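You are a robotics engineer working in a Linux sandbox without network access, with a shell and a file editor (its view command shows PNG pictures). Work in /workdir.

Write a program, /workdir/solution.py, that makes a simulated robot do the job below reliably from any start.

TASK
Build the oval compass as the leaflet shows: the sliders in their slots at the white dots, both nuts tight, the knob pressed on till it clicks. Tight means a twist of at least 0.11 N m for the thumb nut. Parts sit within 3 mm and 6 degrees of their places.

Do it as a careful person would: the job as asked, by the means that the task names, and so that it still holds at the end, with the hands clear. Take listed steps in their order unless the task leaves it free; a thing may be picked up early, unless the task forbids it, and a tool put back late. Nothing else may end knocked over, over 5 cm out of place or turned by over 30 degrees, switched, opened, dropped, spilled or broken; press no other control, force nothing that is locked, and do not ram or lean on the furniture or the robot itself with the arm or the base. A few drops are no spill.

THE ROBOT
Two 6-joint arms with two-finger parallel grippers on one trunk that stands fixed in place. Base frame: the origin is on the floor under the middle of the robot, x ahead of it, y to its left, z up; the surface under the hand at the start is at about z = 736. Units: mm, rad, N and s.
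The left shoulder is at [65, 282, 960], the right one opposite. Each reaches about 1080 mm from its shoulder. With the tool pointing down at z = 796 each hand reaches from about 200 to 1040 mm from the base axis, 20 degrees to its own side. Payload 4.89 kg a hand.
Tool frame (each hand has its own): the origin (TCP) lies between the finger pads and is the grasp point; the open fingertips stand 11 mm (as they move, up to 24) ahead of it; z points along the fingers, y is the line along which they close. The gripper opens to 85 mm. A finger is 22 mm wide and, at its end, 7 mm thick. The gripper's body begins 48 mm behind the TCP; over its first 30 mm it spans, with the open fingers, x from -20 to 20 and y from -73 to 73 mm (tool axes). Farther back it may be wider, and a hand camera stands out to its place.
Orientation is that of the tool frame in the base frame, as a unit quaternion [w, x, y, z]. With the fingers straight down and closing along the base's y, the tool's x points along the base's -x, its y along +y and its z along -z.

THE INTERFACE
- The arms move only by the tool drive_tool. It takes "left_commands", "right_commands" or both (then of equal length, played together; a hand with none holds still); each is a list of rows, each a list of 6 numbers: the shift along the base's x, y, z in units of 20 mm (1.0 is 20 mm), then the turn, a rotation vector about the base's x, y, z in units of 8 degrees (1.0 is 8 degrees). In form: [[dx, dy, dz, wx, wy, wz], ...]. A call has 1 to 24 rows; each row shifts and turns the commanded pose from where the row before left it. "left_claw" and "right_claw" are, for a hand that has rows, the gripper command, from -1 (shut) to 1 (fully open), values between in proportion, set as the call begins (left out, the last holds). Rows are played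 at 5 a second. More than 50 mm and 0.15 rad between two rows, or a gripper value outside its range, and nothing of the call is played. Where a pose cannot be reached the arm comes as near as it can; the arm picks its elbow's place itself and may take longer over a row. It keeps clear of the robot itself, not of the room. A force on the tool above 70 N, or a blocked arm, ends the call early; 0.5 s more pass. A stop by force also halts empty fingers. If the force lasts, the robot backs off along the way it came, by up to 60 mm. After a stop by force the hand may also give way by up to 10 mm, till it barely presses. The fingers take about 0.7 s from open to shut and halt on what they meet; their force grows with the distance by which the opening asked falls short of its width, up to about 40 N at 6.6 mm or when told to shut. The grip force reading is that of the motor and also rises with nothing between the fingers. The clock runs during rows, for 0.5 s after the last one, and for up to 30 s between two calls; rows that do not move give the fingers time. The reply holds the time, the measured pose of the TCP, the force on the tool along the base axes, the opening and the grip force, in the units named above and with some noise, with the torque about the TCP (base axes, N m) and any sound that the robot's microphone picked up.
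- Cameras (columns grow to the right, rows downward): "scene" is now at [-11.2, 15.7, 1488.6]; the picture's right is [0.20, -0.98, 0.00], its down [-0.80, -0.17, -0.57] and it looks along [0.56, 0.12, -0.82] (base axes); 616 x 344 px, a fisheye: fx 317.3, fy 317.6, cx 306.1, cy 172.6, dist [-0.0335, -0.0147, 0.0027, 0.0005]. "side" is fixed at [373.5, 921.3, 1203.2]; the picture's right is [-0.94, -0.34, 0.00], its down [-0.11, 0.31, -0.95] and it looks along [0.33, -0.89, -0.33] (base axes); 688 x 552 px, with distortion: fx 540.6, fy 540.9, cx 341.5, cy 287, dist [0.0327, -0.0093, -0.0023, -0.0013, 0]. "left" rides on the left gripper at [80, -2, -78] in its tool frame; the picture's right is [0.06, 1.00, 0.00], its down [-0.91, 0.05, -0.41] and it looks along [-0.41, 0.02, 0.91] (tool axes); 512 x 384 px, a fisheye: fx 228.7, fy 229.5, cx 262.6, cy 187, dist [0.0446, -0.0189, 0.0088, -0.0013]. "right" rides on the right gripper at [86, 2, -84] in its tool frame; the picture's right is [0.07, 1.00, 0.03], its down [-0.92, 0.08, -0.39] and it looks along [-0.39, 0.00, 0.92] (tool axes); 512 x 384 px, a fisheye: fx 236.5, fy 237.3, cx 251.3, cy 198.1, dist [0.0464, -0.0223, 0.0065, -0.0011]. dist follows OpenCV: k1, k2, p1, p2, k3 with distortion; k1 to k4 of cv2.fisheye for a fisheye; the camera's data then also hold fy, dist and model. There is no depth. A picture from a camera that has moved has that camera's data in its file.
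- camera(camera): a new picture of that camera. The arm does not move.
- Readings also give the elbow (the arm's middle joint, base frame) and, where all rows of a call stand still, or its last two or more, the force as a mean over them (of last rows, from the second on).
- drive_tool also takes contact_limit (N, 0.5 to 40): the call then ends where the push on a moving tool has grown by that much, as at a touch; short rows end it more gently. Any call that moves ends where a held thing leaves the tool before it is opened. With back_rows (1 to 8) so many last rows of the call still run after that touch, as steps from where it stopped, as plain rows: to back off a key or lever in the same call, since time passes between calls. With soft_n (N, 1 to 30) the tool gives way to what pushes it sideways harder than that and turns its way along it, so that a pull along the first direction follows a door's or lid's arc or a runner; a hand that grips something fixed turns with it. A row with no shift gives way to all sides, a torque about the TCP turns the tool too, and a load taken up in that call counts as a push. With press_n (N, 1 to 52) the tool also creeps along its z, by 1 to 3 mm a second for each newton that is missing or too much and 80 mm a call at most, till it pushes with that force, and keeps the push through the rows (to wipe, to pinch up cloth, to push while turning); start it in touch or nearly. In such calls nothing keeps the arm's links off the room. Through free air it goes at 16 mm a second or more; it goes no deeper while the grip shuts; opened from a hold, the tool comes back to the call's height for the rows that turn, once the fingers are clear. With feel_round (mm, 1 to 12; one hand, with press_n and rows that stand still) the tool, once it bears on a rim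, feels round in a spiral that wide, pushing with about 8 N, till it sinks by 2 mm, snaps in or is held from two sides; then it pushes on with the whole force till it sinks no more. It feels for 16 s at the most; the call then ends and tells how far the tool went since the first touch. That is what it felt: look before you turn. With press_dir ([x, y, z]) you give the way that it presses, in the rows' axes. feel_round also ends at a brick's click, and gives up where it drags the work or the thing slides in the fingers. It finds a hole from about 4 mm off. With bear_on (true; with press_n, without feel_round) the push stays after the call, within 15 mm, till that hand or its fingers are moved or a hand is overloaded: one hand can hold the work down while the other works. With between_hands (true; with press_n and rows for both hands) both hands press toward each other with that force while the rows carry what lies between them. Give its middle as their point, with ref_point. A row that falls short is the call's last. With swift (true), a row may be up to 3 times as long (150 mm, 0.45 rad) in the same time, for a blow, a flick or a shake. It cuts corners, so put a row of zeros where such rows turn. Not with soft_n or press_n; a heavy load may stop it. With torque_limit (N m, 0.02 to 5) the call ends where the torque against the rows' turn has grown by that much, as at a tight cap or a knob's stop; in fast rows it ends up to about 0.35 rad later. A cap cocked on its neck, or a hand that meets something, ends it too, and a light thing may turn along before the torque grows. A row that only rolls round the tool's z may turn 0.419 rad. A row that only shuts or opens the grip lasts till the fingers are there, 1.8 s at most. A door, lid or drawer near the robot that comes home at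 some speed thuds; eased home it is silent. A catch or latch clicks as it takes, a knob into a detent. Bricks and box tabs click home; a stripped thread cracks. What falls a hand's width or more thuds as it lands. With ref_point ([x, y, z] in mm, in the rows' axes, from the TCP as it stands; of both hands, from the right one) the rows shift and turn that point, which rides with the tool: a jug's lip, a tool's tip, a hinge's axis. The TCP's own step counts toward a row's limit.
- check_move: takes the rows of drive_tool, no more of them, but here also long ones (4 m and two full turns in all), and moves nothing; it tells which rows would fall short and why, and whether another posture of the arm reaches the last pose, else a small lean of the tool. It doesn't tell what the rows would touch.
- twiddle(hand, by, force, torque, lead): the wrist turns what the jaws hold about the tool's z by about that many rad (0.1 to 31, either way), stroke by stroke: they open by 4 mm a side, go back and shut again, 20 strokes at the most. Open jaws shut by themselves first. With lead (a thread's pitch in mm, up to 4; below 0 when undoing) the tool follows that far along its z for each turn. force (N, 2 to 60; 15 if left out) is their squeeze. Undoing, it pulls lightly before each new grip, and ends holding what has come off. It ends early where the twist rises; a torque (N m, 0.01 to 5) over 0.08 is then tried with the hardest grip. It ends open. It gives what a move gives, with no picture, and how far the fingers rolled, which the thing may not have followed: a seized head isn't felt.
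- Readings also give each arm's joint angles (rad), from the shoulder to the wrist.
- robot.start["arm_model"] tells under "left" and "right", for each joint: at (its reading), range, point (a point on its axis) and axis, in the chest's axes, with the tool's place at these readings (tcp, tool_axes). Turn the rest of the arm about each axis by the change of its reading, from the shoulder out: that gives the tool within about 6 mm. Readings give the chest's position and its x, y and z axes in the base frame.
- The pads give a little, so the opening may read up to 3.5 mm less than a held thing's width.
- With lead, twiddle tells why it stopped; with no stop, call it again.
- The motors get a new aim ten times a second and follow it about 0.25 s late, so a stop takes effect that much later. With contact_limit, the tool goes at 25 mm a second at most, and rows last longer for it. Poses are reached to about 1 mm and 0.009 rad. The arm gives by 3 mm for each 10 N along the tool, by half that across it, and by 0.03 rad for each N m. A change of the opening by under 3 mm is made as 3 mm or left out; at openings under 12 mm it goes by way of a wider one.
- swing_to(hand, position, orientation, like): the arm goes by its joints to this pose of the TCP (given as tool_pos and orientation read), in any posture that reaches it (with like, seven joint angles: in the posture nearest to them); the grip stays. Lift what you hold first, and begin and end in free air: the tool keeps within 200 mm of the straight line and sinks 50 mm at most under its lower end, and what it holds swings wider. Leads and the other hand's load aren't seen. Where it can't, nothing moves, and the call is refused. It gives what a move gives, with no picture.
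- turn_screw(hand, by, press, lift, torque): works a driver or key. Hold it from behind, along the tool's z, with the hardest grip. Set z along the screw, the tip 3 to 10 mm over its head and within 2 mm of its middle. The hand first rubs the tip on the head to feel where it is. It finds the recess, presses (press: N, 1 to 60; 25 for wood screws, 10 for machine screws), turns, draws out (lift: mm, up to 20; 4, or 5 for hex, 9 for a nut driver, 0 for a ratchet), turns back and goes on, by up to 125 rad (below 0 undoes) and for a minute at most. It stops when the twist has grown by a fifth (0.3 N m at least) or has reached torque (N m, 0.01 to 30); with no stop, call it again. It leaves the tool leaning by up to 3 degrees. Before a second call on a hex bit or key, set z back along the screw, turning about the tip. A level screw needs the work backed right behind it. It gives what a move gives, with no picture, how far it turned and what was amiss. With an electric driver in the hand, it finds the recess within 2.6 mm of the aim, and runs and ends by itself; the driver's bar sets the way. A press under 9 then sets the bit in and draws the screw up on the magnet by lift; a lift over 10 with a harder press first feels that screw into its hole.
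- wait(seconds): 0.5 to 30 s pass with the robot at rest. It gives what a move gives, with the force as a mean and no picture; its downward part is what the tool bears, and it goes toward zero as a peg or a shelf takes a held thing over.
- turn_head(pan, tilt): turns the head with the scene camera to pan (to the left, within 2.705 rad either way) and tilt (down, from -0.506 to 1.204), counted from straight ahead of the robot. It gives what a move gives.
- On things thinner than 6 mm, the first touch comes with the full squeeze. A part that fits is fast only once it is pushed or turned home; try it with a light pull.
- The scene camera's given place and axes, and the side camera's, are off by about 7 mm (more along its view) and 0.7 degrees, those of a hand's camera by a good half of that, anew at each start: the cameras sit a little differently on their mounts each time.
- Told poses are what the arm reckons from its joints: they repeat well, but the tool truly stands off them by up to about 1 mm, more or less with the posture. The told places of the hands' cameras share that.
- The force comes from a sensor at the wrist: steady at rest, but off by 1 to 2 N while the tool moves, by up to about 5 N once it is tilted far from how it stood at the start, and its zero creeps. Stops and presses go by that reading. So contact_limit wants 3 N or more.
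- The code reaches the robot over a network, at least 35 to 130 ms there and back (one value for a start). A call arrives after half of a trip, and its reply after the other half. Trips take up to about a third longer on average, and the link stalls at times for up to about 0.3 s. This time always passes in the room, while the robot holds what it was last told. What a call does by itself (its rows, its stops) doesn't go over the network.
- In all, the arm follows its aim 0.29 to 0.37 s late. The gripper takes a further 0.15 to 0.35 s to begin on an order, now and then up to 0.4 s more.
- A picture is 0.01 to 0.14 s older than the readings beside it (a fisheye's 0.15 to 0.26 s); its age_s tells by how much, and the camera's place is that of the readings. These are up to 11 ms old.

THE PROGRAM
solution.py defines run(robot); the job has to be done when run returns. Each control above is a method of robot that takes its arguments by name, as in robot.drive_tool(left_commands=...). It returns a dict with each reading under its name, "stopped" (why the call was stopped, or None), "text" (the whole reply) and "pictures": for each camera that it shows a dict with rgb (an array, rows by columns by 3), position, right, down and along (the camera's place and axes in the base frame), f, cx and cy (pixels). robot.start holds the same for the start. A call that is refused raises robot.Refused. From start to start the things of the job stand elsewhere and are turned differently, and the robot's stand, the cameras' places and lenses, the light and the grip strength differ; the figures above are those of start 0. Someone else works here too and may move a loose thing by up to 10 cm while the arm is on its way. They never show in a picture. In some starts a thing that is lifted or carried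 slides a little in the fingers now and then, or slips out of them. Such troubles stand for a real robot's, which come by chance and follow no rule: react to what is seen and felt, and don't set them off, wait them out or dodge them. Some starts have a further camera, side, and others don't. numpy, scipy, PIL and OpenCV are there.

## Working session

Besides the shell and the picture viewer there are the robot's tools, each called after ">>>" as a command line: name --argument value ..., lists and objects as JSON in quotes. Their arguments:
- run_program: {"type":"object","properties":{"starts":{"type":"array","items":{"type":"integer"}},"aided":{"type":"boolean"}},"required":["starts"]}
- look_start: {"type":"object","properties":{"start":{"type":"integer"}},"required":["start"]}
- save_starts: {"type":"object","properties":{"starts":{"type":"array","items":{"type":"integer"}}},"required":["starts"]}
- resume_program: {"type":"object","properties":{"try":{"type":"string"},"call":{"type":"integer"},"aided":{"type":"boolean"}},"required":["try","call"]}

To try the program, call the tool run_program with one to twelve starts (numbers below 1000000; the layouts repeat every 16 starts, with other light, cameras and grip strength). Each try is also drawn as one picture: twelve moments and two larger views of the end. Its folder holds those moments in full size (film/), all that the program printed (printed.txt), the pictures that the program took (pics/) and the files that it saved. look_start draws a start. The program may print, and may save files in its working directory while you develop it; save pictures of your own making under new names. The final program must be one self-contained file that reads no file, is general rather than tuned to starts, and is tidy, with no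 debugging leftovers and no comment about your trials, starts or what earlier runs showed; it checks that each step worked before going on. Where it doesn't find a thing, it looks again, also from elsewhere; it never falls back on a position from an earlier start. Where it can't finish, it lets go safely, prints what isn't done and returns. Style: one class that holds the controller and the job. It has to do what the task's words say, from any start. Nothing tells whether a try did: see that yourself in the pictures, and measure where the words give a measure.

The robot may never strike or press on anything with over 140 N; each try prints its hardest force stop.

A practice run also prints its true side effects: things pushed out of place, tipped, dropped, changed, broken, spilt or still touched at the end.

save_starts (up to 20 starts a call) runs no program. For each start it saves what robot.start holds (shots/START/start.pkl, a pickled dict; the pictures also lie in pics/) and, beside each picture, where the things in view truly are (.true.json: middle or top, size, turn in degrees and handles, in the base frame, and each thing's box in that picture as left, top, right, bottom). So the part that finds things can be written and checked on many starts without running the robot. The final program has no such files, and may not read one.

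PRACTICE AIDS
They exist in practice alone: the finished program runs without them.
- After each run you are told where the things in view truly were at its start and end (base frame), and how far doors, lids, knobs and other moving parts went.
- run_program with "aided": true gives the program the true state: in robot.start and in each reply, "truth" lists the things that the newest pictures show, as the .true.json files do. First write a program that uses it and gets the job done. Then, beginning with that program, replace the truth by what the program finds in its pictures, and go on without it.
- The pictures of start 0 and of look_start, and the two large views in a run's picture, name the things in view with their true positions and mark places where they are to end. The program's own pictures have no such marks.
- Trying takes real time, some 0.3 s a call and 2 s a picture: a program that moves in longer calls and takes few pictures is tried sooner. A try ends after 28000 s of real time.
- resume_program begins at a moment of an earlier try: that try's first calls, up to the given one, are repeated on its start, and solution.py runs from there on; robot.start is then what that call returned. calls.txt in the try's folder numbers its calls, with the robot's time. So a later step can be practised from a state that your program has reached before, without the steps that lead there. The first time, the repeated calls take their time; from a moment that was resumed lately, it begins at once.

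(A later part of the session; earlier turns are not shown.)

```bash
cd /workdir && cat src/b_vision.py src/c_search.py
```

```text
# ---------------------------------------------------------------- pictures

def read_picture(picture):
    """A view: the picture's colours, its lens and the camera's pose as it is told."""
    u, _, vt = np.linalg.svd(np.array([picture[k] for k in ("right", "down", "along")], float).T)
    told = shift(picture["position"])
    told[:3, :3] = u @ vt
    rgb = np.asarray(picture["rgb"], np.float32)
    logs = np.log(cv2.GaussianBlur(rgb, (0, 0), 0.7) + 10)
    tint = np.dstack([logs[..., 0] - logs[..., 1], logs[..., 2] - logs[..., 1], logs.mean(2)])
    return SimpleNamespace(
        rgb=rgb, tint=tint, told=told, pose=told, dist=np.asarray(picture["dist"], float)[:4],
        focal=np.array([picture["f"], picture.get("fy", picture["f"])]),
        centre=np.array([picture["cx"], picture["cy"]]))


def lens_stretch(view, angle):
    return np.polyval(np.r_[view.dist[::-1], 1], angle ** 2)


def project(view, points):
    local = (np.asarray(points, float) - view.pose[:3, 3]) @ view.pose[:3, :3]
    radius = length(local[..., :2]) + 1e-9
    angle = np.arctan2(radius, local[..., 2])
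    spread = angle * lens_stretch(view, np.minimum(angle, 1.5)) / radius
    return view.centre + view.focal * local[..., :2] * spread[..., None]


def sight(view, pixels):
    """The directions, in the base frame, in which these pixels look."""
    flat = (np.asarray(pixels, float) - view.centre) / view.focal
    angle = bent = length(flat)
    for _ in range(5):
        angle = bent / lens_stretch(view, angle)
    local = np.concatenate([unit(flat) * np.sin(angle)[..., None], np.cos(angle)[..., None]], -1)
    return local @ view.pose[:3, :3].T


def at_height(view, pixels, z):
    rays, eye = sight(view, pixels), view.pose[:3, 3]
    return eye + rays * ((z - eye[2]) / np.minimum(rays[..., 2], -0.05))[..., None]


def sample(image, pixels):
    """The image's values at these pixels; zero outside it."""
    pixels = np.asarray(pixels, np.float32)
    count = pixels.size // 2
    rows = np.resize(pixels, (count // 512 + 1, 512, 2))
    values = cv2.remap(np.asarray(image, np.float32), rows, None, cv2.INTER_LINEAR)
    return values.reshape((-1,) + image.shape[2:])[:count].reshape(pixels.shape[:-1] + image.shape[2:])


def grow(mask, pixels):
    """The mask widened by so many pixels, or narrowed where the number is negative."""
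    kernel = cv2.getStructuringElement(cv2.MORPH_ELLIPSE, (2 * abs(pixels) + 1,) * 2)
    return (cv2.dilate if pixels > 0 else cv2.erode)(mask.astype(np.uint8), kernel) > 0


def patches(mask, least):
    """The pixels (column, row) of each connected patch of at least this size."""
    count, labels, stats, _ = cv2.connectedComponentsWithStats(mask.astype(np.uint8))
    return [np.argwhere(labels[y:y + h, x:x + w] == i)[:, ::-1] + (x, y)
            for i, (x, y, w, h, area) in enumerate(stats) if i > 0 and area >= least]


def flatten(view, points, towards):
    """A projection about the line of sight to `towards` in which straight lines stay straight."""
    ahead = unit(towards - view.pose[:3, 3])
    across = unit(np.cross(view.pose[:3, 1], ahead))
    local = (points - view.pose[:3, 3]) @ np.array([across, np.cross(ahead, across), ahead]).T
    return local[:, :2] / np.maximum(local[:, 2:], 1.0)


def rim(view, body):
    """The corners of a convex body that lie on its outline, in order."""
    flat = flatten(view, body, body.mean(0)).astype(np.float32)
    return body[cv2.convexHull(flat * 1000, returnPoints=False)[:, 0]]


def along_loop(corners, spacing):
    """Evenly spaced points of a closed polygon, and its direction at each."""
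    closed = np.vstack([corners, corners[:1]])
    steps = np.diff(closed, axis=0)
    way = np.r_[0, np.cumsum(length(steps))]
    marks = np.linspace(0, way[-1], max(int(way[-1] / spacing), 8), endpoint=False) + 1e-3
    side = np.searchsorted(way, marks) - 1
    return closed[side] + unit(steps[side]) * (marks - way[side])[:, None], unit(steps[side])


def draw(view, bodies):
    """The mask of the pixels that these convex bodies cover."""
    mask = np.zeros(view.rgb.shape[:2], np.uint8)
    for body in bodies:
        loop = project(view, along_loop(rim(view, body), 1.5)[0])
        loop += 0.4 * unit(loop.mean(0) - loop)
        cv2.fillPoly(mask, [np.round(loop * 8).astype(np.int32)], 1, shift=3)
    return mask > 0


def sort_colours(view, table_tint):
    """Sorts the view's pixels by how their colour differs from the table's. A kind of part gets
    several masks, since sheen and shade change its look."""
    red, blue = (view.tint[..., i] - table_tint[i] for i in (0, 1))
    calm_red, calm_blue = (cv2.GaussianBlur(c, (0, 0), 0.9) for c in (red, blue))
    like_table = (np.abs(calm_red + 0.03) < 0.13) & (np.abs(calm_blue) < 0.12) & view.clear
    light = view.tint[..., 2]
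    usual = np.median(light[like_table]) if like_table.any() else table_tint[2]
    weight, total = (cv2.blur(cv2.blur(like_table * c, (41, 41)), (41, 41))
                     for c in (np.ones_like(light), light))
    shine = light - (total + 0.02 * usual) / (weight + 0.02)
    grey = (red > -0.1) & (red < 0.45) & (blue > -0.08) & (blue < 0.4) & (red - blue < 0.33)
    greens = [(red < -0.12) & (blue < hue * red) & (red + blue < -0.35) for hue in (0.25, 0.5)]
    neutral = grey & ((shine < -0.6) | (shine > 0.28) | (calm_red + calm_blue > 0.15))
    warmth = np.where(grey, 0, red - np.minimum(blue, 0) * 0.3)
    view.shine = shine
    view.table = like_table & (shine < 0.28) & (shine > -0.6)
    view.teal = (red < np.clip(0.4 * blue, 0, 0.1) - 0.25) & ~greens[0] & view.clear
    view.masks = {"slider": [neutral & (shine > least) for least in (0.08, -0.3)],
                  "nut": [neutral & (shine < most) for most in (0.5, 0.08)],
                  "pencil": greens,
                  "arm": [warmth > least for least in (0.3, 0.6, 0.9)],
                  "knob": [(red > 0.65) & (blue > -0.3 * red), (red > 0.9) & (blue > -0.55 * red)]}


def outline(view, bodies, holes, spacing):
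    """Points on the outline of a union of convex bodies and on the rims of its holes, with their
    pixels, the outward normals in the picture and which of them belong to a hole."""
    middle = np.vstack(bodies).mean(0)
    rims = [rim(view, body) for body in bodies]
    found = []
    for i, corners in enumerate(rims + holes):
        is_hole = i >= len(rims)
        points, ways = along_loop(corners, 0.8 if is_hole else spacing)
        pixels = project(view, points)
        normals = unit(project(view, points + 0.1 * ways) - pixels)[:, ::-1] * (1, -1)
        normals *= np.sign(np.sum(normals * (pixels - pixels.mean(0)))) * (-1 if is_hole else 1)
        shows = np.ones(len(points), bool)
        flat = flatten(view, points, middle)
        for other in ([] if is_hole else rims[:i] + rims[i + 1:]):
            fence = flatten(view, other, middle)
            out = unit(np.roll(fence, -1, 0) - fence)[:, ::-1] * (1, -1)
            out *= np.sign(np.sum(out * (fence - fence.mean(0))))
            shows &= (flat @ out.T - np.sum(fence * out, 1)).max(1) > 0.001
        found.append([a[shows] for a in (points, pixels, normals, np.full(len(points), is_hole))])
    return [np.concatenate(column) for column in zip(*found)]


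def find_edges(view, pixels, normals, is_hole, inside, clear, reach):
    """How far along each normal the part's true edge lies, and whether one was found there.
    The part's colours are learnt from the pixels `inside`, the background's from around them."""
    weights = np.array([1.0, 1.0, 0.45], np.float32)
    steps = np.arange(-reach - 2.5, reach + 2.75, 0.5)
    lines = pixels[:, None] + normals[:, None] * steps[:, None]
    tints = sample(view.tint, lines)
    distances = []
    for region in (grow(inside, -1), grow(inside, reach + 7) & ~grow(inside, 2)):
        colours = view.tint[region & clear] * weights
        if len(colours) < 12:
            return np.zeros(len(pixels)), np.zeros(len(pixels), bool)
        colours = colours[np.linspace(0, len(colours) - 1, 300).astype(int)]
        distances.append(cKDTree(colours).query(tints * weights, [10])[0][..., 0] ** 3 + 1e-9)
    likeness = distances[1] / (distances[0] + distances[1])
    likeness[is_hole] = 1.5 * tints[is_hole, :, 2]
    sums = np.cumsum(likeness, 1)
    fall = (sums[:, 4:-6] - sums[:, :-10] - sums[:, 9:-1] + sums[:, 5:-5]) / 4
    best = np.argmax(fall - 0.15 * np.abs(steps[5:-5]) / reach, 1)
    offsets = steps[5:-5][best]
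    found = fall[np.arange(len(best)), best] > 0.35
    fine = np.linspace(-2, 2, 9)
    for _ in range(2):
        lines = pixels[:, None] + normals[:, None] * (offsets[:, None] + fine)[..., None]
        colours = sample(view.rgb, lines)
        colours = colours + 2 * (colours @ (0.3, 0.59, 0.11))[..., None]
        change = colours[:, 0] - colours[:, -1]
        share = np.einsum("nkc,nc->nk", colours - colours[:, -1:], change)
        share /= np.sum(change ** 2, 1)[:, None] + 1
        offsets = offsets + np.clip(0.5 * (share.sum(1) - 0.5) - 2, -0.8, 0.8)
    return offsets, found & (sample(clear, lines).min(1) > 0.9)


def fit_pose(views, bodies, pose, slack, holes=(), hidden=(), reaches=(7, 4, 2, 2), pivot=None):
    """Moves a pose till the bodies' outline lies on the edges in the views.

    `slack` tells how far it may plausibly be off, along (mm) and about (degrees) the axes of
    `pivot`. What the `hidden` bodies cover is left out. Returns the pose and the share of the
    visible outline that has an edge on it."""
    pivot = shift(carry(pose, np.vstack(bodies).mean(0))) if pivot is None else pivot
    slack = np.r_[slack[:3], np.radians(slack[3:])] + 1e-6
    spacing = max(0.8, np.ptp(np.vstack(bodies), axis=0).max() / 70)
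    clear = [view.clear & ~grow(draw(view, hidden), 3) for view in views]
    moved, match = np.zeros(6), 0.0
    for reach in reaches:
        placed, rims = [carry(pose, b) for b in bodies], [carry(pose, h) for h in holes]
        slopes, errors, visible = [], [], 0
        for view, open_pixels in zip(views, clear):
            facing = unit(view.pose[:3, 3] - pose[:3, 3]) @ pose[:3, 2] > 0.4 and reach <= 4
            points, pixels, normals, is_hole = outline(view, placed, rims if facing else [], spacing)
            offsets, found = find_edges(view, pixels, normals, is_hole, draw(view, placed),
                                        open_pixels, reach)
            visible += np.sum(found | (sample(grow(open_pixels, -3), pixels) > 0.5))
            axes = pivot[:3, :3].T
            motions = [a + 0 * points for a in axes] + [np.cross(a, points - pivot[:3, 3]) for a in axes]
            slope = np.sum((project(view, points + 1e-4 * np.array(motions)) - pixels) * normals, 2)
            slopes.append(slope.T[found] / 1e-4)
            errors.append(offsets[found])
        slopes, errors = np.vstack(slopes), np.concatenate(errors)
        if len(errors) < 12:
            return pose, 0.0
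        step = np.zeros(6)
        for width in np.geomspace(reach, 0.25 * reach, 6):
            weight = 0.5 / (1 + ((errors - slopes @ step) / width) ** 2) ** 2
            step = np.linalg.solve(slopes.T @ (slopes * weight[:, None]) + np.diag(slack ** -2),
                                   slopes.T @ (errors * weight) - moved / slack ** 2)
        moved += step
        pose = pivot @ shift(step[:3]) @ spin(step[3:]) @ inv(pivot) @ pose
        match = np.sum(np.abs(errors - slopes @ step) < 1.0) / visible
    return pose, match


# ---------------------------------------------------------------- finding things

def overlap(view, bodies, patch):
    """How well the bodies' outline covers a patch of pixels once their middles coincide (from 0
    to 1), and by how many pixels it has to shift for that."""
    corners = [project(view, body) for body in bodies]
    origin = np.vstack(corners).min(0) - 2
    width, height = np.minimum(np.vstack(corners).max(0) - origin + 3, 600).astype(int)
    canvas = np.zeros((height, width), np.uint8)
    for points in corners:
        points = points - origin + 0.4 * unit(points.mean(0) - points)
        cv2.fillConvexPoly(canvas, cv2.convexHull(np.round(points * 8).astype(np.int32)), 1, shift=3)
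    moments = cv2.moments(canvas)
    offset = patch.mean(0) - origin - np.array([moments["m10"], moments["m01"]]) / moments["m00"]
    cells = np.clip(np.round(patch - origin - offset).astype(int), 0, (width - 1, height - 1))
    shared = canvas[cells[:, 1], cells[:, 0]].sum(dtype=float)
    return shared / (moments["m00"] + len(patch) - shared), offset


def guess_poses(view, patch, kind, scale):
    """For each way in which a part of this kind can rest: how well it explains the patch, and in
    what pose. The best comes first."""
    bodies, middle = coloured(kind, scale), middle_of(kind) * scale
    bearing = heading(np.linalg.eigh(np.cov(at_height(view, patch, 8)[:, :2].T))[1][:, 1])
    shine = np.median(view.shine[patch[:, 1], patch[:, 0]])
    doubt = 0.4 * abs(shine - np.clip(shine, *SHINE.get(kind, (-9, 9))))
    guesses = []
    for rest in (resized(rest, scale) for rest in RESTS[kind]):
        height = carry(rest, middle)[2]
        spot = at_height(view, patch.mean(0), height)
        is_round = SYMMETRY[kind] < 90 and abs(rest[2, 2]) > 0.9
        poses = [shift(spot) @ turn(Z, bearing + angle) @ shift(-carry(rest, middle)) @ rest
                 for angle in range(0, 1 if is_round else 360, 15)]
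        score, offset, pose = max(((*overlap(view, [carry(pose, body) for body in bodies], patch), pose)
                                   for pose in poses), key=first)
        guesses.append((score - doubt, shift(at_height(view, patch.mean(0) + offset, height) - spot) @ pose))
    return sorted(guesses, key=first, reverse=True)


def sightings(view, kind, scale, hidden=()):
    """The ways in which patches of the view may be a part of this kind. Each has a score, a pose,
    the place of the part's middle in that pose, and all poses that are likely for its patch."""
    collar = view.masks["nut"][0] & (kind == "pencil")
    ground = np.maximum(view.table | view.teal | collar, 0.5 * view.masks["arm"][0])
    shown = view.clear & ~grow(draw(view, hidden), 1)
    found = []
    for mask in view.masks[kind]:
        solid = grow(grow(grow(mask & shown, 1), -2), 1)
        for patch in patches(ndimage.binary_fill_holes(solid), 25):
            distance = length(at_height(view, patch.mean(0), 8) - view.pose[:3, 3])
            if (not AREA[kind][0] < len(patch) * (distance / view.focal[0]) ** 2 < AREA[kind][1]
                    or sample(mask, patch).mean() < 0.6):
                continue
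            guesses = guess_poses(view, patch, kind, scale)
            guesses = [guess for guess in guesses if in_zone(guess[1][:3, 3])]
            if not guesses or kind in RIVAL and (
                    guess_poses(view, patch, RIVAL[kind], scale)[0][0] > guesses[0][0] + 0.03):
                continue
            around = patch + 5 * unit(patch - patch.mean(0))
            around = around[cKDTree(patch).query(around)[0] > 2]
            apart = min(1.0, 0.4 + sample(ground, around).mean())
            guesses = [guess for guess in guesses if guess[0] > guesses[0][0] - 0.2]
            found += [SimpleNamespace(score=apart * score + 0.04 * (pose[2, 2] > 0.9), pose=pose,
                                      place=carry(pose, middle_of(kind) * scale),
                                      guesses=[other for _, other in guesses]) for score, pose in guesses]
    return found


def bore_evidence(view, pose, scale):
    """Above zero where a knob in this pose shows a dark bore in its foot, below where in its top."""
    facing = unit(view.pose[:3, 3] - pose[:3, 3]) @ pose[:3, 2]
    rings = [carry(pose, circle(radius, KNOB_TOP * (facing > 0)) * scale) for radius in (1.2, 5)]
    middle, around = sample(view.tint[..., 2], project(view, np.array(rings))).mean(1)
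    return -facing * max(around - middle, 0)


def in_zone(places):
    """Whether these places lie on the part of the table that is the kit's."""
    return np.all((places[..., :2] > (330, -480)) & (places[..., :2] < (1170, 480)), axis=-1)


def meeting_point(eyes, places):
    """The point nearest to the lines of sight from these eyes through these places."""
    across = [np.eye(3) - np.outer(ray, ray) for ray in unit(np.subtract(places, eyes))]
    pull = 1e-4 * np.eye(3)
    return np.linalg.solve(sum(across) + pull, sum(a @ e for a, e in zip(across, eyes)) + pull @ places[-1])


def sight_disc(view):
    """The likeliest teal circle of the disc's size: its middle, its scale and how much of it shows."""
    pixels = project(view, CELLS + SLOT_FLOOR * Z)
    teal, table = sample(view.teal, pixels), sample(view.table, pixels)
    spread = CELL * np.hypot(*np.mgrid[-22:23, -22:23])
    inner, ring = (np.float32(zone / zone.sum()) for zone in (spread < 74, np.abs(spread - 98) < 10))
    votes = cv2.filter2D(teal - 2 * table, -1, inner) + cv2.filter2D(0.3 * table - teal, -1, ring)
    centre = CELLS[np.unravel_index(votes.argmax(), votes.shape)]
    radii, spokes = np.arange(50, 105, 0.5), circle(1, 0, count=120)
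    lines = project(view, centre + SLOT_FLOOR * Z + spokes[:, None] * radii[:, None])
    ends = (sample(view.teal, lines)[:, :-10] > 0.5) & (sample(view.table, lines)[:, 10:] > 0.5)
    edge = (centre + spokes * (ends * radii[:-10]).max(1)[:, None])[ends.any(1), :2]
    if len(edge) < 25:
        return SimpleNamespace(score=0.0)
    fit = least_squares(lambda c: length(edge - c[:2]) - c[2], np.r_[centre[:2], DISC_RADIUS],
                        loss="cauchy")
    scale = fit.x[2] / DISC_RADIUS
    return SimpleNamespace(score=votes.max() * np.mean(np.abs(fit.fun) < 3) * (abs(scale - 1) < 0.18),
                           place=np.r_[fit.x[:2], 0], scale=scale)


def sight_dots(view, centre):
    """The pixels at the middles of the white dots that show whole on a disc at this place."""
    grey = view.rgb @ np.float32([0.3, 0.59, 0.11])
    dots = []
    for patch in patches(~view.teal, 8):
        if len(patch) > 400:
            continue
        flat = at_height(view, patch, DISC_TOP)[:, :2]
        radii = 2 * np.sqrt(np.abs(np.linalg.eigvalsh(np.cov(flat.T))))
        if radii[0] < 2 or radii[1] > 5.8 or not 22 < length(flat.mean(0) - centre[:2]) < 54:
            continue
        spot = np.zeros_like(view.teal)
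        spot[patch[:, 1], patch[:, 0]] = True
        near, ring = grow(spot, 1), grow(spot, 3) & ~grow(spot, 1)
        low, high = np.median(grey[ring]), np.percentile(grey[spot], 80)
        if high > 1.1 * low and view.teal[ring].mean() > 0.9:
            weights = np.clip(((grey[near] - low) / (high - low) - 0.2) / 0.6, 0, 1)
            dots.append(weights @ np.argwhere(near)[:, ::-1] / weights.sum())
    return np.reshape(dots, (-1, 2))


def fit_dots(pose, dots, scale):
    """The disc's pose, near this one, at which its dots lie at these places. It stays as it is
    where fewer than two of them fit."""
    places = np.r_[(dots - pose[:3, 3])[:, :2] @ (1, 1j), 0]
    pattern = np.r_[DOTS[:, :2] @ (scale, 1j * scale), 0]
    misses = np.abs(np.exp(1j * np.radians(np.arange(360)))[:, None, None] * pattern - places[:, None])
    best = misses[np.minimum(misses.min(2), 5).sum(1).argmin()]
    fits = best.min(1) < 2
    if fits.sum() < 3:
        return pose
    places, pattern = places[fits], pattern[best.argmin(1)][fits]
    angle = np.angle(np.sum((places - places.mean()) * (pattern - pattern.mean()).conj()))
    centre = places.mean() - np.exp(1j * angle) * pattern.mean()
    return shift(pose[:3, 3] + (centre.real, centre.imag, 0)) @ spin(angle * Z)


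def fit_mount(views):
    """From views of the disc: how the camera truly sits against its told pose, where the dots are
    (in the frame of the told poses) and how many sightings of them agree with that."""
    marks, seen = [], []
    for view in views:
        disc = sight_disc(view)
        for pixel in sight_dots(view, disc.place) if disc.score > 0.3 else ():
            place = at_height(view, pixel, DISC_TOP)
            same = [i for i, mark in enumerate(marks) if length(place - disc.place - mark[0]) < 10]
            if not same:
                marks.append((place - disc.place, carry(view.told @ inv(view.pose), place)))
            seen.append((inv(view.told), (same + [len(marks) - 1])[0], pixel))
    if len(seen) < 6:
        return np.eye(4), np.zeros((0, 3)), 0.0
    into_camera, which, pixels = (np.array(column) for column in zip(*seen))
    lens = SimpleNamespace(**vars(views[0]))
    guess = np.r_[np.zeros(6), np.ravel([mark[1] for mark in marks])]
    slack = np.r_[[5] * 3, [0.008] * 3, [50] * 3 * len(marks)]

    def misses(values):
        lens.pose = shift(values[:3]) @ spin(values[3:6])
        dots = np.c_[values[6:].reshape(-1, 3), np.ones(len(marks))][which]
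        local = np.einsum("nij,nj->ni", into_camera, dots)[:, :3]
        return np.r_[(project(lens, local) - pixels).ravel(), 0.15 * (values - guess) / slack]

    fit = least_squares(misses, guess, x_scale=slack, loss="soft_l1", f_scale=0.5)
    fit = least_squares(misses, fit.x, x_scale=slack, loss="cauchy", f_scale=0.3)
    good = length(misses(fit.x)[:pixels.size].reshape(-1, 2)) < 0.7
    sure = np.bincount(which[good], minlength=len(marks)) >= 4
    return lens.pose, fit.x[6:].reshape(-1, 3)[sure], good.mean()


# ---------------------------------------------------------------- room to move

CELL, MAP_CORNER = 5.0, np.array([250.0, -600.0])
CELLS = np.dstack([*(np.mgrid[:200, :240] * CELL + MAP_CORNER[:, None, None]), np.zeros((200, 240))])
LEVELS = np.float32([0, 6, 12, 18, 25, 33, 42, 52, 65, 80, 100, 125, 160, 200, 320])
LOOSE_HEIGHT = LEVELS[6]  # of a thing that has come to lie where the table was bare


def heights_seen(views, known):
    """How high things other than the `known` bodies can at most stand on each cell of the table:
    where a line of sight ends on the bare table, there is nothing on it."""
    places = CELLS + LEVELS[:, None, None, None] * Z
    free = places[..., 2] == LEVELS[-1]
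    for view in views:
        bare = grow(grow(view.table | grow(draw(view, known), 4) & view.clear, 1), -3)
        free |= sample(bare, project(view, places)) > 0.5
    return LEVELS[free.argmax(0)]


def with_bodies(heights, bodies):
    heights = heights.copy()
    for body in bodies:
        corners = np.round((body[:, :2] - MAP_CORNER)[:, ::-1] / CELL * 8).astype(np.int32)
        covered = cv2.fillConvexPoly(np.zeros_like(heights), cv2.convexHull(corners), 1, shift=3)
        heights = np.maximum(heights, covered * np.float32(body[:, 2].max()))
    return heights


def tops(heights, margin, places):
    """The height of what stands within the margin of each of these places."""
    kernel = cv2.getStructuringElement(cv2.MORPH_ELLIPSE, (2 * int(margin / CELL) + 1,) * 2)
    cells = np.clip(np.round((places[..., :2] - MAP_CORNER) / CELL).astype(int), 0,
                    np.subtract(heights.shape, 1))
    return cv2.dilate(heights, kernel)[cells[..., 0], cells[..., 1]]


def depths_in(heights, margin, poses, points):
    """How deep each point, at each pose, lies under the top of what stands within the margin."""
    places = carry_each(poses, points)
    return tops(heights, margin, places) - places[..., 2]


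def detour(hand, heights, margin, poses):
    """A straight way, bent so that it passes over less of what stands on the table."""
    shares = np.linspace(0, 1, len(poses))
    aside = unit(np.cross(Z, (poses[-1] - poses[0])[:3, 3]))
    bends = np.array([np.interp(shares, (0, peak, 1), (0, size, 0))[:, None] * aside
                      for peak in (0.2, 0.5, 0.8) for size in range(-150, 151, 15)])
    ways = np.tile(poses, (len(bends), 1, 1, 1))
    ways[..., :3, 3] += bends
    toil = 8 + tops(heights, margin, ways[..., :3, 3]) + 500 * ~in_reach(hand, ways)
    return ways[np.argmin(toil.mean(1) * length(np.diff(ways[..., :3, 3], axis=1)).sum(1))]


def crowding(heights, poses, points, margins=(0, 10, 20)):
    """A cost for each pose that grows the nearer its points come to what stands on the table."""
    return sum(weight * length(np.clip(depths_in(heights, margin, poses, points), 0, 15))
               for margin, weight in zip(margins, (1.0, 0.25, 0.08)))


def effort(hand, heights, poses, gap):
    """What speaks against each of these tool poses; infinite where it is out of reach."""
    costs = crowding(heights, poses, hand_points(gap)) + 1.5 * roll_of(hand, poses) ** 2
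    return np.where(in_reach(hand, poses), costs, np.inf)
```

```bash
cd /workdir && for s in 200 206 202 203; do echo == $s; cat runs/030_start$s/printed.txt; done; tmp/lg 030_start200 0 400 | grep -v "^[0-9]* [0-9]* drive .* None" | sed -n 10,70p
```

```text
== 200
CHAOS arm 44
disc: the arm left the fingers
CHAOS slider 125
first slider: the slider left the fingers
first slider: the jaws did not close on the slider
first slider: the jaws did not close on the slider
second slider: the jaws did not close on the slider
second slider: the jaws did not close on the slider
second slider: the jaws did not close on the slider
second slider: the jaws did not close on the slider
second slider: the jaws did not close on the slider
second slider: the jaws did not close on the slider
second slider: the fingers met something on their way to the slider
Not done: second slider, arm, first nut, second nut, knob, pencil
views 85 real 361 cpu 34
== 206
CHAOS slider 87
first slider: the slider left the fingers
first slider: the jaws did not close on the slider
second slider: the fingers met something on their way to the slider
CHAOS slider 169
second slider: the slider left the fingers
second slider: the jaws did not close on the slider
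second slider: the jaws did not close on the slider
second slider: the jaws did not close on the slider
second slider: the jaws did not close on the slider
second slider: the jaws did not close on the slider
Not done: second slider, arm, first nut, second nut, knob, pencil
views 82 real 315 cpu 35
== 202
CHAOS slider 98
first slider: the slider left the fingers
first slider: the fingers met something on their way to the slider
first slider: the fingers met something on their way to the slider
first slider: the slider does not go into its place
second slider: the fingers met something on their way to the slider
second slider: the fingers met something on their way to the slider
second slider: the fingers met something on their way to the slider
second slider: the fingers met something on their way to the slider
second slider: the fingers met something on their way to the slider
second slider: the fingers met something on their way to the slider
second slider: the jaws did not close on the slider
Not done: second slider, arm, first nut, second nut, knob, pencil
views 99 real 409 cpu 46
== 203
CHAOS arm 44
disc: the arm left the fingers
first slider: the jaws did not close on the slider
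CHAOS slider 148
first slider: the slider left the fingers
CHAOS slider 185
second slider: the slider left the fingers
second slider: the jaws did not close on the slider
second slider: the fingers met something on their way to the slider
second slider: the fingers met something on their way to the slider
second slider: the fingers met something on their way to the slider
second slider: the fingers met something on their way to the slider
second slider: the fingers met something on their way to the slider
Not done: second slider, arm, first nut, second nut, knob, pencil
views 76 real 329 cpu 32
 knob <[587.9 75.7 9.4] h-100.9 t90.0> ERR [-2.4 -0.6 1.1] true yaw 87.0 tilt 90
 pencil <[927.6 -159.9 15.1] h161.2 t0.0> ERR [-0.4 -1.9 0.5] true yaw -78.0 tilt 0
 36 69 best_work_place () -> <[705. 50. 0.] h-136.9 t0.0> 
 40 82 measure (arm, (v17, v18), (sight(0.89 [749. 105. 9.]), sight(0.86 [750. 104. 9.]))) -> True arm <[753.2 104.2 3.9] h-76.6 t17.6> ERR [0.6 -0.4 1.1] true yaw -77.0 
 40 82 choose_grip (arm, None) -> (left, grip(lean 0 cost 5.6 direct False at [-57.4 0. 1.3])) 
 42 90 drive 12 c4 <[739.9 159.9 25.3] h103.2 t179.7> F [0.5, -0.4, 0.2] M 0.01 gap 35.1 
 42 90 probe (<[739.9 160.1 25.7] h103.4 t180.0>, 3.00) -> 0.48 
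 43 92 drive 2 0 {} <[739.9 159.9 25.4] h103.2 t179.7> F [0.2, -0.2, 0.2] M 0.01 gap 23.7 
 43 92 grasp (arm, grip(lean 0 cost 5.6 direct False at [-57.2 0. 1.])) -> None 
 44 94 free_spot () -> <[605. 175. 0.] h30.0 t0.0> 
 47 99 put_down () RAISED the arm left the fingers
 47 99 set_aside (arm) RAISED the arm left the fingers
 47 99 lay_out_disc () RAISED the arm left the fingers
 49 102 recover () -> None 
 49 102 best_work_place () -> <[705. 50. 0.] h-136.9 t0.0> 
 51 107 see_disc (v19) -> True disc <[847. 106.4 -0.] h-136.8 t0.0> ERR [1. 0.4 1.1] true yaw -137.0 tilt 0
 51 107 choose_grip (disc, None) -> (left, grip(lean 0 cost 0.0 direct False at [32.9 -0. 7.4])) 
 56 118 drive 9 c4 <[823.3 83.7 31.4] h133.4 t179.9> F [-0.1, 0.0, 0.2] M 0.02 gap 58.1 
 56 118 probe (<[823. 83.9 31.4] h133.2 t180.0>, 3.00) -> 0.36 
 57 120 drive 2 0 {} <[823.5 82.9 31.9] h133.3 t179.9> F [-0.5, -0.1, -0.1] M 0.0 gap 52.9 
 57 120 grasp (disc, grip(lean 0 cost 0.0 direct False at [32.9 1.1 7.9])) -> None 
 60 130 drive 38 None {'contact_limit': 8} <[683.1 25.8 34.6] h133.3 t179.9> F [0.4, -0.4, -2.0] M 0.01 gap 52.9 
 61 132 drive 5 c4 <[683.1 25.9 31.9] h133.3 t180.0> F [-0.3, 0.1, -1.7] M 0.01 gap 52.9 TOUCH
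 61 132 probe (<[683.1 25.8 29.6] h133.3 t179.9>, 1.50) -> 2.30 
 65 138 see_disc (v20) -> True disc <[706.4 48.5 -0.] h-136.7 t0.0> ERR [0.4 -0.5 1.1] true yaw -137.0 tilt 0
 65 138 slide_disc () -> None 
 65 138 best_work_place () -> <[580. -125. 0.] h-136.7 t0.0> 
 67 140 see_disc (v21) -> True disc <[706.8 48.5 -0.] h-136.7 t0.0> ERR [0.8 -0.5 1.1] true yaw -137.0 tilt 0
 67 140 choose_grip (disc, None) -> (left, grip(lean 0 cost 0.0 direct False at [32.9 -0. 7.4])) 
 69 146 drive 9 c4 <[682.7 26.3 32.3] h133.0 t179.6> F [-0.4, -0.5, 0.8] M 0.01 gap 58.1 
 69 146 probe (<[682.8 25.9 31.4] h133.3 t180.0>, 3.00) -> 0.91 
 70 148 drive 2 0 {} <[682.9 26.5 32.5] h133.0 t179.7> F [0.1, 0.5, 2.3] M 0.05 gap 52.9 
 70 148 grasp (disc, grip(lean 0 cost 0.0 direct False at [32.9 -0.4 8.5])) -> None 
 74 162 drive 50 None {'contact_limit': 8} <[557.9 -146.8 36.3] h133.5 t179.7> F [-0.1, -0.3, -1.9] M 0.0 gap 52.9 
 75 164 drive 5 c4 <[557.6 -147. 32.8] h133.6 t179.9> F [0.2, -1.0, -2.0] M 0.02 gap 52.9 TOUCH
 75 164 probe (<[557.9 -146.8 31.3] h133.5 t179.7>, 1.50) -> 1.54 
 79 170 see_disc (v22) -> True disc <[581.1 -125.5 -0.] h-136.2 t0.0> ERR [0.1 -0.5 1.1] true yaw -136.0 tilt 0
 79 170 slide_disc () -> None 
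 79 170 best_work_place () -> <[581.1 -125.5 -0.] h-136.2 t0.0> 
 97 200 see_disc (v31) -> True disc <[581.3 -125.6 -0.] h-136.2 t0.0> ERR [0.3 -0.6 0.8] true yaw -136.0 tilt 0
 97 200 calibrate (left) -> None [-3.31 -5.2 2.64] [0.13 -0.23 0.16] table 735.50 k 1.0423 
 97 200 best_work_place () -> <[581.3 -125.6 -0.] h-136.2 t0.0> 
117 241 see_disc (v40) -> True disc <[580.4 -125.3 -0.] h-136.2 t0.0> ERR [-0.6 -0.3 0.3] true yaw -136.0 tilt 0
117 241 calibrate (right) -> None [-1.31 0.68 4.82] [-0.08 0.38 0.01] table 734.96 k 1.0445 
117 241 best_work_place () -> <[580.4 -125.3 -0.] h-136.2 t0.0> 
117 241 lay_out_disc () -> None 
121 250 measure (slider, (v41, v42), (sight(0.95 [699. -216. 15.]), sight(1.01 [699. -215. 15.]))) -> True slider <[699.2 -215.2 -0.] h-146.6 t0.0> ERR [0.2 -0.2 -0.2] tr
121 250 choose_grip (slider, <[528.6 -71.5 8.4] h133.8 t0.0>) -> (right, grip(lean 0 cost 0.0 direct True at [0. 0. 12.7])) 
123 256 drive 11 c4 <[699.3 -215.6 36.3] h-146.5 t179.7> F [1.1, -0.5, 0.3] M 0.0 gap 18.1 
123 256 probe (<[699.2 -215.2 36.7] h-146.6 t180.0>, 3.00) -> 0.57 
124 257 drive 2 0 {} <[699.4 -215.6 36.3] h-146.5 t179.7> F [0.6, 0.1, 0.7] M 0.0 gap 5.5 
124 257 grasp (slider, grip(lean 0 cost 0.0 direct True at [0. -0. 12.3])) -> None 
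128 264 fit_slider (0) RAISED the slider left the fingers
130 268 recover () -> None 
134 274 measure (slider, (v43, v44), (sight(0.84 [658. -204. 15.]), sight(0.79 [662. -208. 6.]))) -> True slider <[653.4 -198.2 9.1] h39.1 t102.0> ERR [-0.4 -0.5 -0.] tru
134 274 choose_grip (slider, <[528.6 -71.5 8.4] h133.8 t0.0>) -> (right, grip(lean 68 cost 37.4 direct False at [0. 3. 21.1])) 
136 283 drive 9 c4 <[675.1 -225.1 27.6] h-51.1 t145.9> F [2.4, 0.6, 1.4] M 0.13 gap 18.1 
136 283 probe (<[675.3 -225.1 27.5] h-50.9 t146.0>, 3.00) -> 0.20 
137 284 drive 2 0 {} <[675.2 -225.1 28.2] h-51.0 t145.9> F [3.4, 0.4, 3.7] M 0.16 gap 0.0 
137 284 grasp (slider, grip(lean 68 cost 37.4 direct False at [0. 3. 21.1])) RAISED the jaws did not close on the slider
137 284 fit_slider (0) RAISED the jaws did not close on the slider
```

```bash
cd /workdir && tmp/lg 030_start202 98 400 "fit |snap|sight_part|align|drive|probe|recover|fit_slider" 250 | grep -v "^ " | sed -E 's/\(slider, \(v/(v/; s/, \(sight.*\)\)\) ->/ ->/' | head -50; cat tmp/off.py
```

```text
101 214 insert (<[639.3 69.8 40.9] h163.1 t179.9>, 7.61) RAISED the slider left the fingers
107 224 measure (v40, v41) -> False slider <[660.3 64.5 0.] h167.4 t0.0> ERR [-2.7 -5.5 -7.5] true yaw 164.0 tilt 53
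111 231 measure (v42, v43) -> True slider <[659.2 59.1 23.1] h163.2 t116.7> ERR [0.5 0.4 -4.1] true yaw 164.0 tilt 53
111 231 choose_grip (slider, <[638.2 70. 7.6] h163.7 t0.0>) -> (right, grip(lean 115 cost 168.5 direct False at [-0. -0.7 18.4])) 
113 238 grasp (slider, grip(lean 115 cost 168.5 direct False at [-0. -0.7 18.4])) RAISED the fingers met something on their way to the slider
119 247 measure (v44, v45) -> False slider <[660.5 59.5 8.3] h169.6 t102.0> ERR [1. 1.5 -16.6] true yaw 166.0 tilt 47
123 254 measure (v46, v47) -> True slider <[659.3 60. 23.5] h165.9 t119.9> ERR [1.1 0. -5.3] true yaw 166.0 tilt 47
123 254 choose_grip (slider, <[638.2 70. 7.6] h163.7 t0.0>) -> (right, grip(lean 115 cost 168.6 direct False at [-0. -0.7 18.4])) 
125 261 grasp (slider, grip(lean 115 cost 168.6 direct False at [-0. -0.7 18.4])) RAISED the fingers met something on their way to the slider
144 300 survey () -> None 
149 316 measure (v56, v57) -> True slider <[756.4 -229. 0.] h89.8 t0.0> ERR [-0.6 -0. 0.5] true yaw -90.0 tilt 0
149 316 choose_grip (slider, <[637. 68.8 7.6] h163.7 t0.0>) -> (right, grip(lean 0 cost 0.0 direct True at [0. 0. 10.9])) 
152 326 grasp (slider, grip(lean 0 cost 0.0 direct True at [0.2 -0. 10.5])) -> None 
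155 333 see_disc (v58) -> True disc <[703.7 50.8 -0.] h-106.2 t0.0> ERR [-0.3 -0.2 0.6] true yaw -106.0 tilt 0
155 333 see_held (v58) -> None slider <[757.6 19.3 40.7] h163.3 t0.4> ERR [-0.4 -0.8 1.2] true yaw -17.0 tilt 1
160 344 insert (<[638.3 70.1 42.1] h163.9 t179.9>, 7.61) -> False 
162 348 see_disc (v59) -> True disc <[703.7 51.1 -0.] h-106.2 t0.0> ERR [-0.3 0.1 0.6] true yaw -106.0 tilt 0
162 348 see_held (v59) -> None slider <[761. 20.3 43.6] h153.9 t3.0> ERR [0.3 -0.4 3.1] true yaw -25.0 tilt 13
167 360 insert (<[638.5 70.2 39.1] h174.0 t177.3>, 7.61) -> False 
169 364 see_disc (v60) -> True disc <[703.7 50.9 -0.] h-106.3 t0.0> ERR [-0.3 -0.1 0.6] true yaw -106.0 tilt 0
169 364 see_held (v60) -> None slider <[764.8 31.5 39.1] h162.0 t0.4> ERR [0.8 -0.4 2.6] true yaw -17.0 tilt 10
174 375 insert (<[639.4 69.1 39.7] h175.5 t177.0>, 7.61) -> False 
174 375 free_spot () -> <[555. 75. 0.] h-150.0 t0.0> 
178 384 put_down () -> None 
182 390 measure (v61, v62) -> True slider <[555.6 75.6 0.] h-153.1 t0.0> ERR [-0.4 -0.4 0.5] true yaw 27.0 tilt 0
182 390 choose_grip (slider, <[638.4 69.9 7.6] h163.7 t0.0>) -> (right, grip(lean 0 cost 0.0 direct True at [0. 0. 10.9])) 
185 398 grasp (slider, grip(lean 0 cost 0.0 direct True at [0.2 -0. 10.2])) -> None 
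188 405 see_disc (v63) -> True disc <[703.8 50.9 -0.] h-106.3 t0.0> ERR [-0.2 -0.1 0.6] true yaw -106.0 tilt 0
188 405 see_held (v63) -> None slider <[759.4 21. 41.5] h164.4 t0.9> ERR [0.2 0.1 1.] true yaw -16.0 tilt 0
193 417 insert (<[638.8 70.2 41.3] h163.1 t179.1>, 7.61) -> True 
200 429 see_disc (v64) -> True disc <[703.6 51.2 0.] h-106.3 t0.0> ERR [-0.4 0.2 0.6] true yaw -106.0 tilt 0
200 429 see_slider (v64, slider, <[0. -40. 8.] h-90.0 t0.0>) -> True slider <[667.2 62.2 7.6] h163.7 t0.0> ERR [-0.8 0.2 1.1] true yaw -16.0 tilt 0(0.27, inf)
204 436 measure (v65, v66) -> True slider <[693.8 53.1 0.] h165.0 t0.0> ERR [-1.2 -7.9 -8.5] true yaw 164.0 tilt 49
204 436 choose_grip (slider, <[684.5 -14.1 7.6] h-106.3 t0.0>) -> (right, grip(lean 0 cost 0.0 direct True at [0. 0. 10.9])) 
206 443 grasp (slider, grip(lean 0 cost 0.0 direct True at [0. 0. 10.9])) RAISED the fingers met something on their way to the slider
212 452 measure (v67, v68) -> True slider <[692.2 49.5 8.3] h165.4 t102.0> ERR [-0.5 -0.7 -13.6] true yaw 163.0 tilt 70
212 452 choose_grip (slider, <[684.5 -14.1 7.6] h-106.3 t0.0>) -> (left, grip(lean 68 cost 37.7 direct False at [0. 3.5 19.5])) 
218 469 measure (v69, v70) -> False slider <[692.3 47.4 8.3] h166.1 t102.0> ERR [-0.5 -2.7 -14.2] true yaw 163.0 tilt 70
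222 476 measure (v71, v72) -> True slider <[691.2 48.6 17.9] h163.0 t102.6> ERR [-0.8 -1.8 -4.7] true yaw 163.0 tilt 70
222 476 choose_grip (slider, <[684.5 -14.1 7.6] h-106.3 t0.0>) -> (left, grip(lean 68 cost 38.9 direct False at [0. 2. 18.9])) 
224 485 grasp (slider, grip(lean 68 cost 38.9 direct False at [0. 2. 18.9])) RAISED the fingers met something on their way to the slider
230 496 measure (v73, v74) -> True slider <[691.1 50. 22.2] h163.0 t109.7> ERR [-0.7 -0.9 -2.] true yaw 163.0 tilt 70
230 496 choose_grip (slider, <[684.5 -14.1 7.6] h-106.3 t0.0>) -> (left, grip(lean 68 cost 41.2 direct False at [0. 2. 18.9])) 
232 504 grasp (slider, grip(lean 68 cost 41.2 direct False at [0. 2. 18.9])) RAISED the fingers met something on their way to the slider
251 543 survey () -> None 
255 556 measure (v83, v84) -> False slider <[693.4 49. 8.3] h170.6 t102.0> ERR [-0.5 -0.9 -13.6] true yaw 163.0 tilt 70
259 562 measure (v85, v86) -> False slider <[693.8 52.5 0.] h163.8 t0.0> ERR [-2.2 -10.5 -5.5] true yaw 163.0 tilt 70
263 570 measure (v87, v88) -> True slider <[690.7 50.4 27.3] h161.7 t106.8> ERR [-0.9 -0.4 4.4] true yaw 163.0 tilt 70
263 570 choose_grip (slider, <[684.8 -16.1 7.6] h-106.3 t0.0>) -> (left, grip(lean 68 cost 40.3 direct False at [0. 2. 18.9])) 
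269 586 measure (v89, v90) -> False slider <[692.2 47.1 8.3] h163.3 t102.0> ERR [-0. -3.2 -14.2] true yaw 163.0 tilt 70
exec(open('/workdir/tmp/dev.py').read())
import gzip
np.set_printoptions(suppress=True,linewidth=200)
def raw(run,n):
    d=pickle.load(gzip.open(glob.glob(f'/workdir/runs/{run}/v{n:03d}.pkl')[0]))
    d['pic']['rgb']=cv2.imdecode(d['pic']['rgb'],1); return d
def load(run,n,me=None):
    """builder as at view n (or as at view `me`) and the view"""
    d=raw(run,n); m=d['me'] if me is None else raw(run,me)['me']
    b=CompassBuilder.__new__(CompassBuilder); vars(b).update(m); b.heights=b.heights.astype(np.float32)
    if 'dots_used' in m:
        b.calibrated={h for h,n in m['dots_used'].items() if n}; b.work_place=b.disc.pose; b.retrying=b.clicked=False
        for p in b.parts: p.fast=getattr(p,'tight',False)
    b.state=d['state']; b.hand=d['hand']
    b.robot=SimpleNamespace(camera=lambda camera:{'pictures':{camera:d['pic']}})
    v=b.snap(); v.truth=d['truth']; v.call=d['call']; return b,v
def P(x): return f"<{x[:3,3].round(1)} h{heading(x[:3,0]):.1f} t{angle_between(x[:3,2],Z):.1f}>"
def classes(v):
    im=np.zeros(v.rgb.shape,np.uint8);im[v.clear]=110
    im[v.table]=PAL['table']; im[v.teal]=PAL['teal']; im[v.masks['pencil'][0]&v.clear]=PAL['green']
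    for k,c in(('nut','dark'),('slider','light'),('arm','warm')): im[v.masks[k][0]&v.clear]=PAL[c]
    return im
NAMES={'disc':'slotted disc','slider':'stud slider','arm':'drawing arm','nut':'thumb nut','knob':'guide knob','pencil':'collared pencil'}
def nviews(run): return len(glob.glob(f'/workdir/runs/{run}/v*.pkl'))
def crop(v,p,im=None,half=40,size=200,text=''):
    c=project(v,p); s=size/2/half
    o=cv2.warpAffine((v.rgb if im is None else im).astype(np.uint8),np.array([[s,0,size/2-s*c[0]],[0,s,size/2-s*c[1]]]),(size,size),flags=cv2.INTER_CUBIC)[::-1,::-1].copy()
    cv2.putText(o,text,(2,12),0,0.4,(255,255,0)); return o
def true(b,v,kind): return [(np.array(t['centre'])-b.table[v.hand]*Z,t) for t in v.truth if t['name']==NAMES[kind]]
```

```bash
cd /workdir && tmp/lg 030_start203 90 400 "fit |snap|sight_part|align|drive|probe|recover|fit_slider" 250 | grep -v "^ " | sed -E 's/\(slider, \(v/(v/; s/, \(sight.*\)\)\) ->/ ->/' | head -60
```

```text
110 226 see_disc (v33) -> True disc <[654.6 124.8 -0.] h-135.5 t0.0> ERR [-0.4 -0.2 -1.1] true yaw -136.0 tilt 0
110 226 calibrate (left) -> None [-0.58 -5.46 4.83] [-0.13 -0.28 -0.67] table 739.43 k 1.0586 
110 226 best_work_place () -> <[654.6 124.8 -0.] h-135.5 t0.0> 
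131 268 see_disc (v42) -> True disc <[654.2 125.1 0.] h-135.6 t0.0> ERR [-0.8 0.1 -0.1] true yaw -136.0 tilt 0
131 268 calibrate (right) -> None [6.63 0.92 3.7] [0.6 0.94 -0.03] table 740.39 k 1.0605 
131 268 best_work_place () -> <[654.2 125.1 0.] h-135.6 t0.0> 
131 268 lay_out_disc () -> None 
135 276 measure (v43, v44) -> True slider <[773.9 -171.6 -0.] h51.9 t0.0> ERR [-0.1 0.4 0.5] true yaw -129.0 tilt 0
135 276 choose_grip (slider, <[601.2 179.3 8.5] h134.4 t0.0>) -> (right, grip(lean 0 cost 0.0 direct True at [0. 0. 13.])) 
138 284 grasp (slider, grip(lean 0 cost 0.0 direct True at [0. 0. 13.])) RAISED the jaws did not close on the slider
144 293 measure (v45, v46) -> True slider <[747.5 -249.8 0.] h52.8 t0.0> ERR [0.5 0.2 0.5] true yaw -127.0 tilt 0
144 293 choose_grip (slider, <[601.2 179.3 8.5] h134.4 t0.0>) -> (right, grip(lean 0 cost 0.0 direct True at [0. 0. 13.])) 
147 302 grasp (slider, grip(lean 0 cost 0.0 direct True at [0.3 0. 13.7])) -> None 
157 319 measure (v47, v48) -> True slider <[683.7 -17.7 0.] h172.3 t0.0> ERR [-0.3 0.3 0.5] true yaw 172.0 tilt 0
157 319 choose_grip (slider, <[601.2 179.3 8.5] h134.4 t0.0>) -> (right, grip(lean 0 cost 0.0 direct True at [0. 0. 13.])) 
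160 327 grasp (slider, grip(lean 0 cost 0.0 direct True at [0.4 -0. 13.1])) -> None 
163 332 see_disc (v49) -> True disc <[654.5 125. -0.] h-135.7 t0.0> ERR [-0.5 -0. -0.1] true yaw -136.0 tilt 0
163 332 see_held (v49) -> None slider <[683.8 79.1 42.6] h134.2 t2.3> ERR [0.4 0.6 1.1] true yaw 134.0 tilt 0
167 342 insert (<[601.3 178.9 44.8] h134.5 t177.7>, 8.48) -> True 
174 356 see_disc (v50) -> True disc <[654. 125. -0.] h-135.5 t0.0> ERR [0. 0. -0.1] true yaw -136.0 tilt 0
174 356 see_slider (v50, slider, <[0. -40. 8.] h-90.0 t0.0>) -> True slider <[624.2 155.5 8.5] h134.3 t0.0> ERR [0.2 0.5 -0.] true yaw 134.0 tilt 0(0.25, inf)
178 362 measure (v51, v52) -> True slider <[588. -127.7 0.] h102.8 t0.0> ERR [-0. 0.3 0.5] true yaw 103.0 tilt 0
178 362 choose_grip (slider, <[599.9 71.9 8.5] h-135.5 t0.0>) -> (right, grip(lean 0 cost 0.0 direct True at [0. 0. 13.])) 
181 371 grasp (slider, grip(lean 0 cost 0.0 direct True at [-0.2 0. 12.3])) -> None 
185 381 see_disc (v53) -> True disc <[654.3 125.1 0.] h-135.5 t0.0> ERR [0.3 0.1 -0.1] true yaw -136.0 tilt 0
185 381 see_held (v53) -> None slider <[684.9 168.8 43.4] h44.0 t1.2> ERR [-0.4 0.6 0.9] true yaw 44.0 tilt 0
188 386 insert (<[600.2 72. 44.2] h-135.1 t178.8>, 8.48) RAISED the slider left the fingers
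194 394 measure (v54, v55) -> True slider <[631.3 103.9 13.3] h-136.0 t8.7> ERR [-6.1 4.6 3.6] true yaw 44.0 tilt 51
194 394 choose_grip (slider, <[600.2 72. 8.5] h-135.5 t0.0>) -> (right, grip(lean 0 cost 3.6 direct False at [0. 0. 13.])) 
197 403 grasp (slider, grip(lean 0 cost 3.6 direct False at [0. 0. 13.])) RAISED the jaws did not close on the slider
203 411 measure (v56, v57) -> True slider <[628.5 107.6 18.2] h44.6 t107.2> ERR [-0.5 0.3 -7.9] true yaw 44.0 tilt 70
203 411 choose_grip (slider, <[600.2 72. 8.5] h-135.5 t0.0>) -> (right, grip(lean 68 cost 36.0 direct False at [-0. -0.7 19.9])) 
205 419 grasp (slider, grip(lean 68 cost 36.0 direct False at [-0. -0.7 19.9])) RAISED the fingers met something on their way to the slider
224 454 survey () -> None 
228 465 measure (v66, v67) -> True slider <[628.5 107. 20.5] h43.8 t110.2> ERR [-0.2 0.2 -7.3] true yaw 44.0 tilt 70
228 465 choose_grip (slider, <[601.9 71. 8.5] h-135.5 t0.0>) -> (left, grip(lean 115 cost 167.5 direct False at [-0. -1.1 20.7])) 
230 472 grasp (slider, grip(lean 115 cost 167.5 direct False at [-0. -1.1 20.7])) RAISED the fingers met something on their way to the slider
236 480 measure (v68, v69) -> True slider <[628.3 107.6 21.5] h43.0 t109.5> ERR [-0.4 0.7 -6.2] true yaw 43.0 tilt 71
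236 480 choose_grip (slider, <[601.9 71. 8.5] h-135.5 t0.0>) -> (left, grip(lean 90 cost 164.6 direct False at [-0. -1.4 20.2])) 
238 487 grasp (slider, grip(lean 90 cost 164.6 direct False at [-0. -1.4 20.2])) RAISED the fingers met something on their way to the slider
244 496 measure (v70, v71) -> True slider <[628.4 107.8 20.4] h42.5 t110.1> ERR [-0.5 0.8 -7.3] true yaw 43.0 tilt 71
244 496 choose_grip (slider, <[601.9 71. 8.5] h-135.5 t0.0>) -> (right, grip(lean 90 cost 163.4 direct False at [-0. -1.4 20.2])) 
250 512 measure (v72, v73) -> True slider <[628.1 108.6 18.9] h42.8 t107.6> ERR [-1.1 1.1 -7.3] true yaw 43.0 tilt 71
250 512 choose_grip (slider, <[601.9 71. 8.5] h-135.5 t0.0>) -> (right, grip(lean 68 cost 35.5 direct False at [-0. -0.7 19.9])) 
252 520 grasp (slider, grip(lean 68 cost 35.5 direct False at [-0. -0.7 19.9])) RAISED the fingers met something on their way to the slider
258 531 measure (v74, v75) -> True slider <[628.3 108.4 18.3] h43.5 t107.9> ERR [-0.9 0.9 -8.] true yaw 43.0 tilt 71
258 531 choose_grip (slider, <[601.9 71. 8.5] h-135.5 t0.0>) -> (right, grip(lean 68 cost 36.5 direct False at [-0. -0.7 19.9])) 
260 539 grasp (slider, grip(lean 68 cost 36.5 direct False at [-0. -0.7 19.9])) RAISED the fingers met something on their way to the slider
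```

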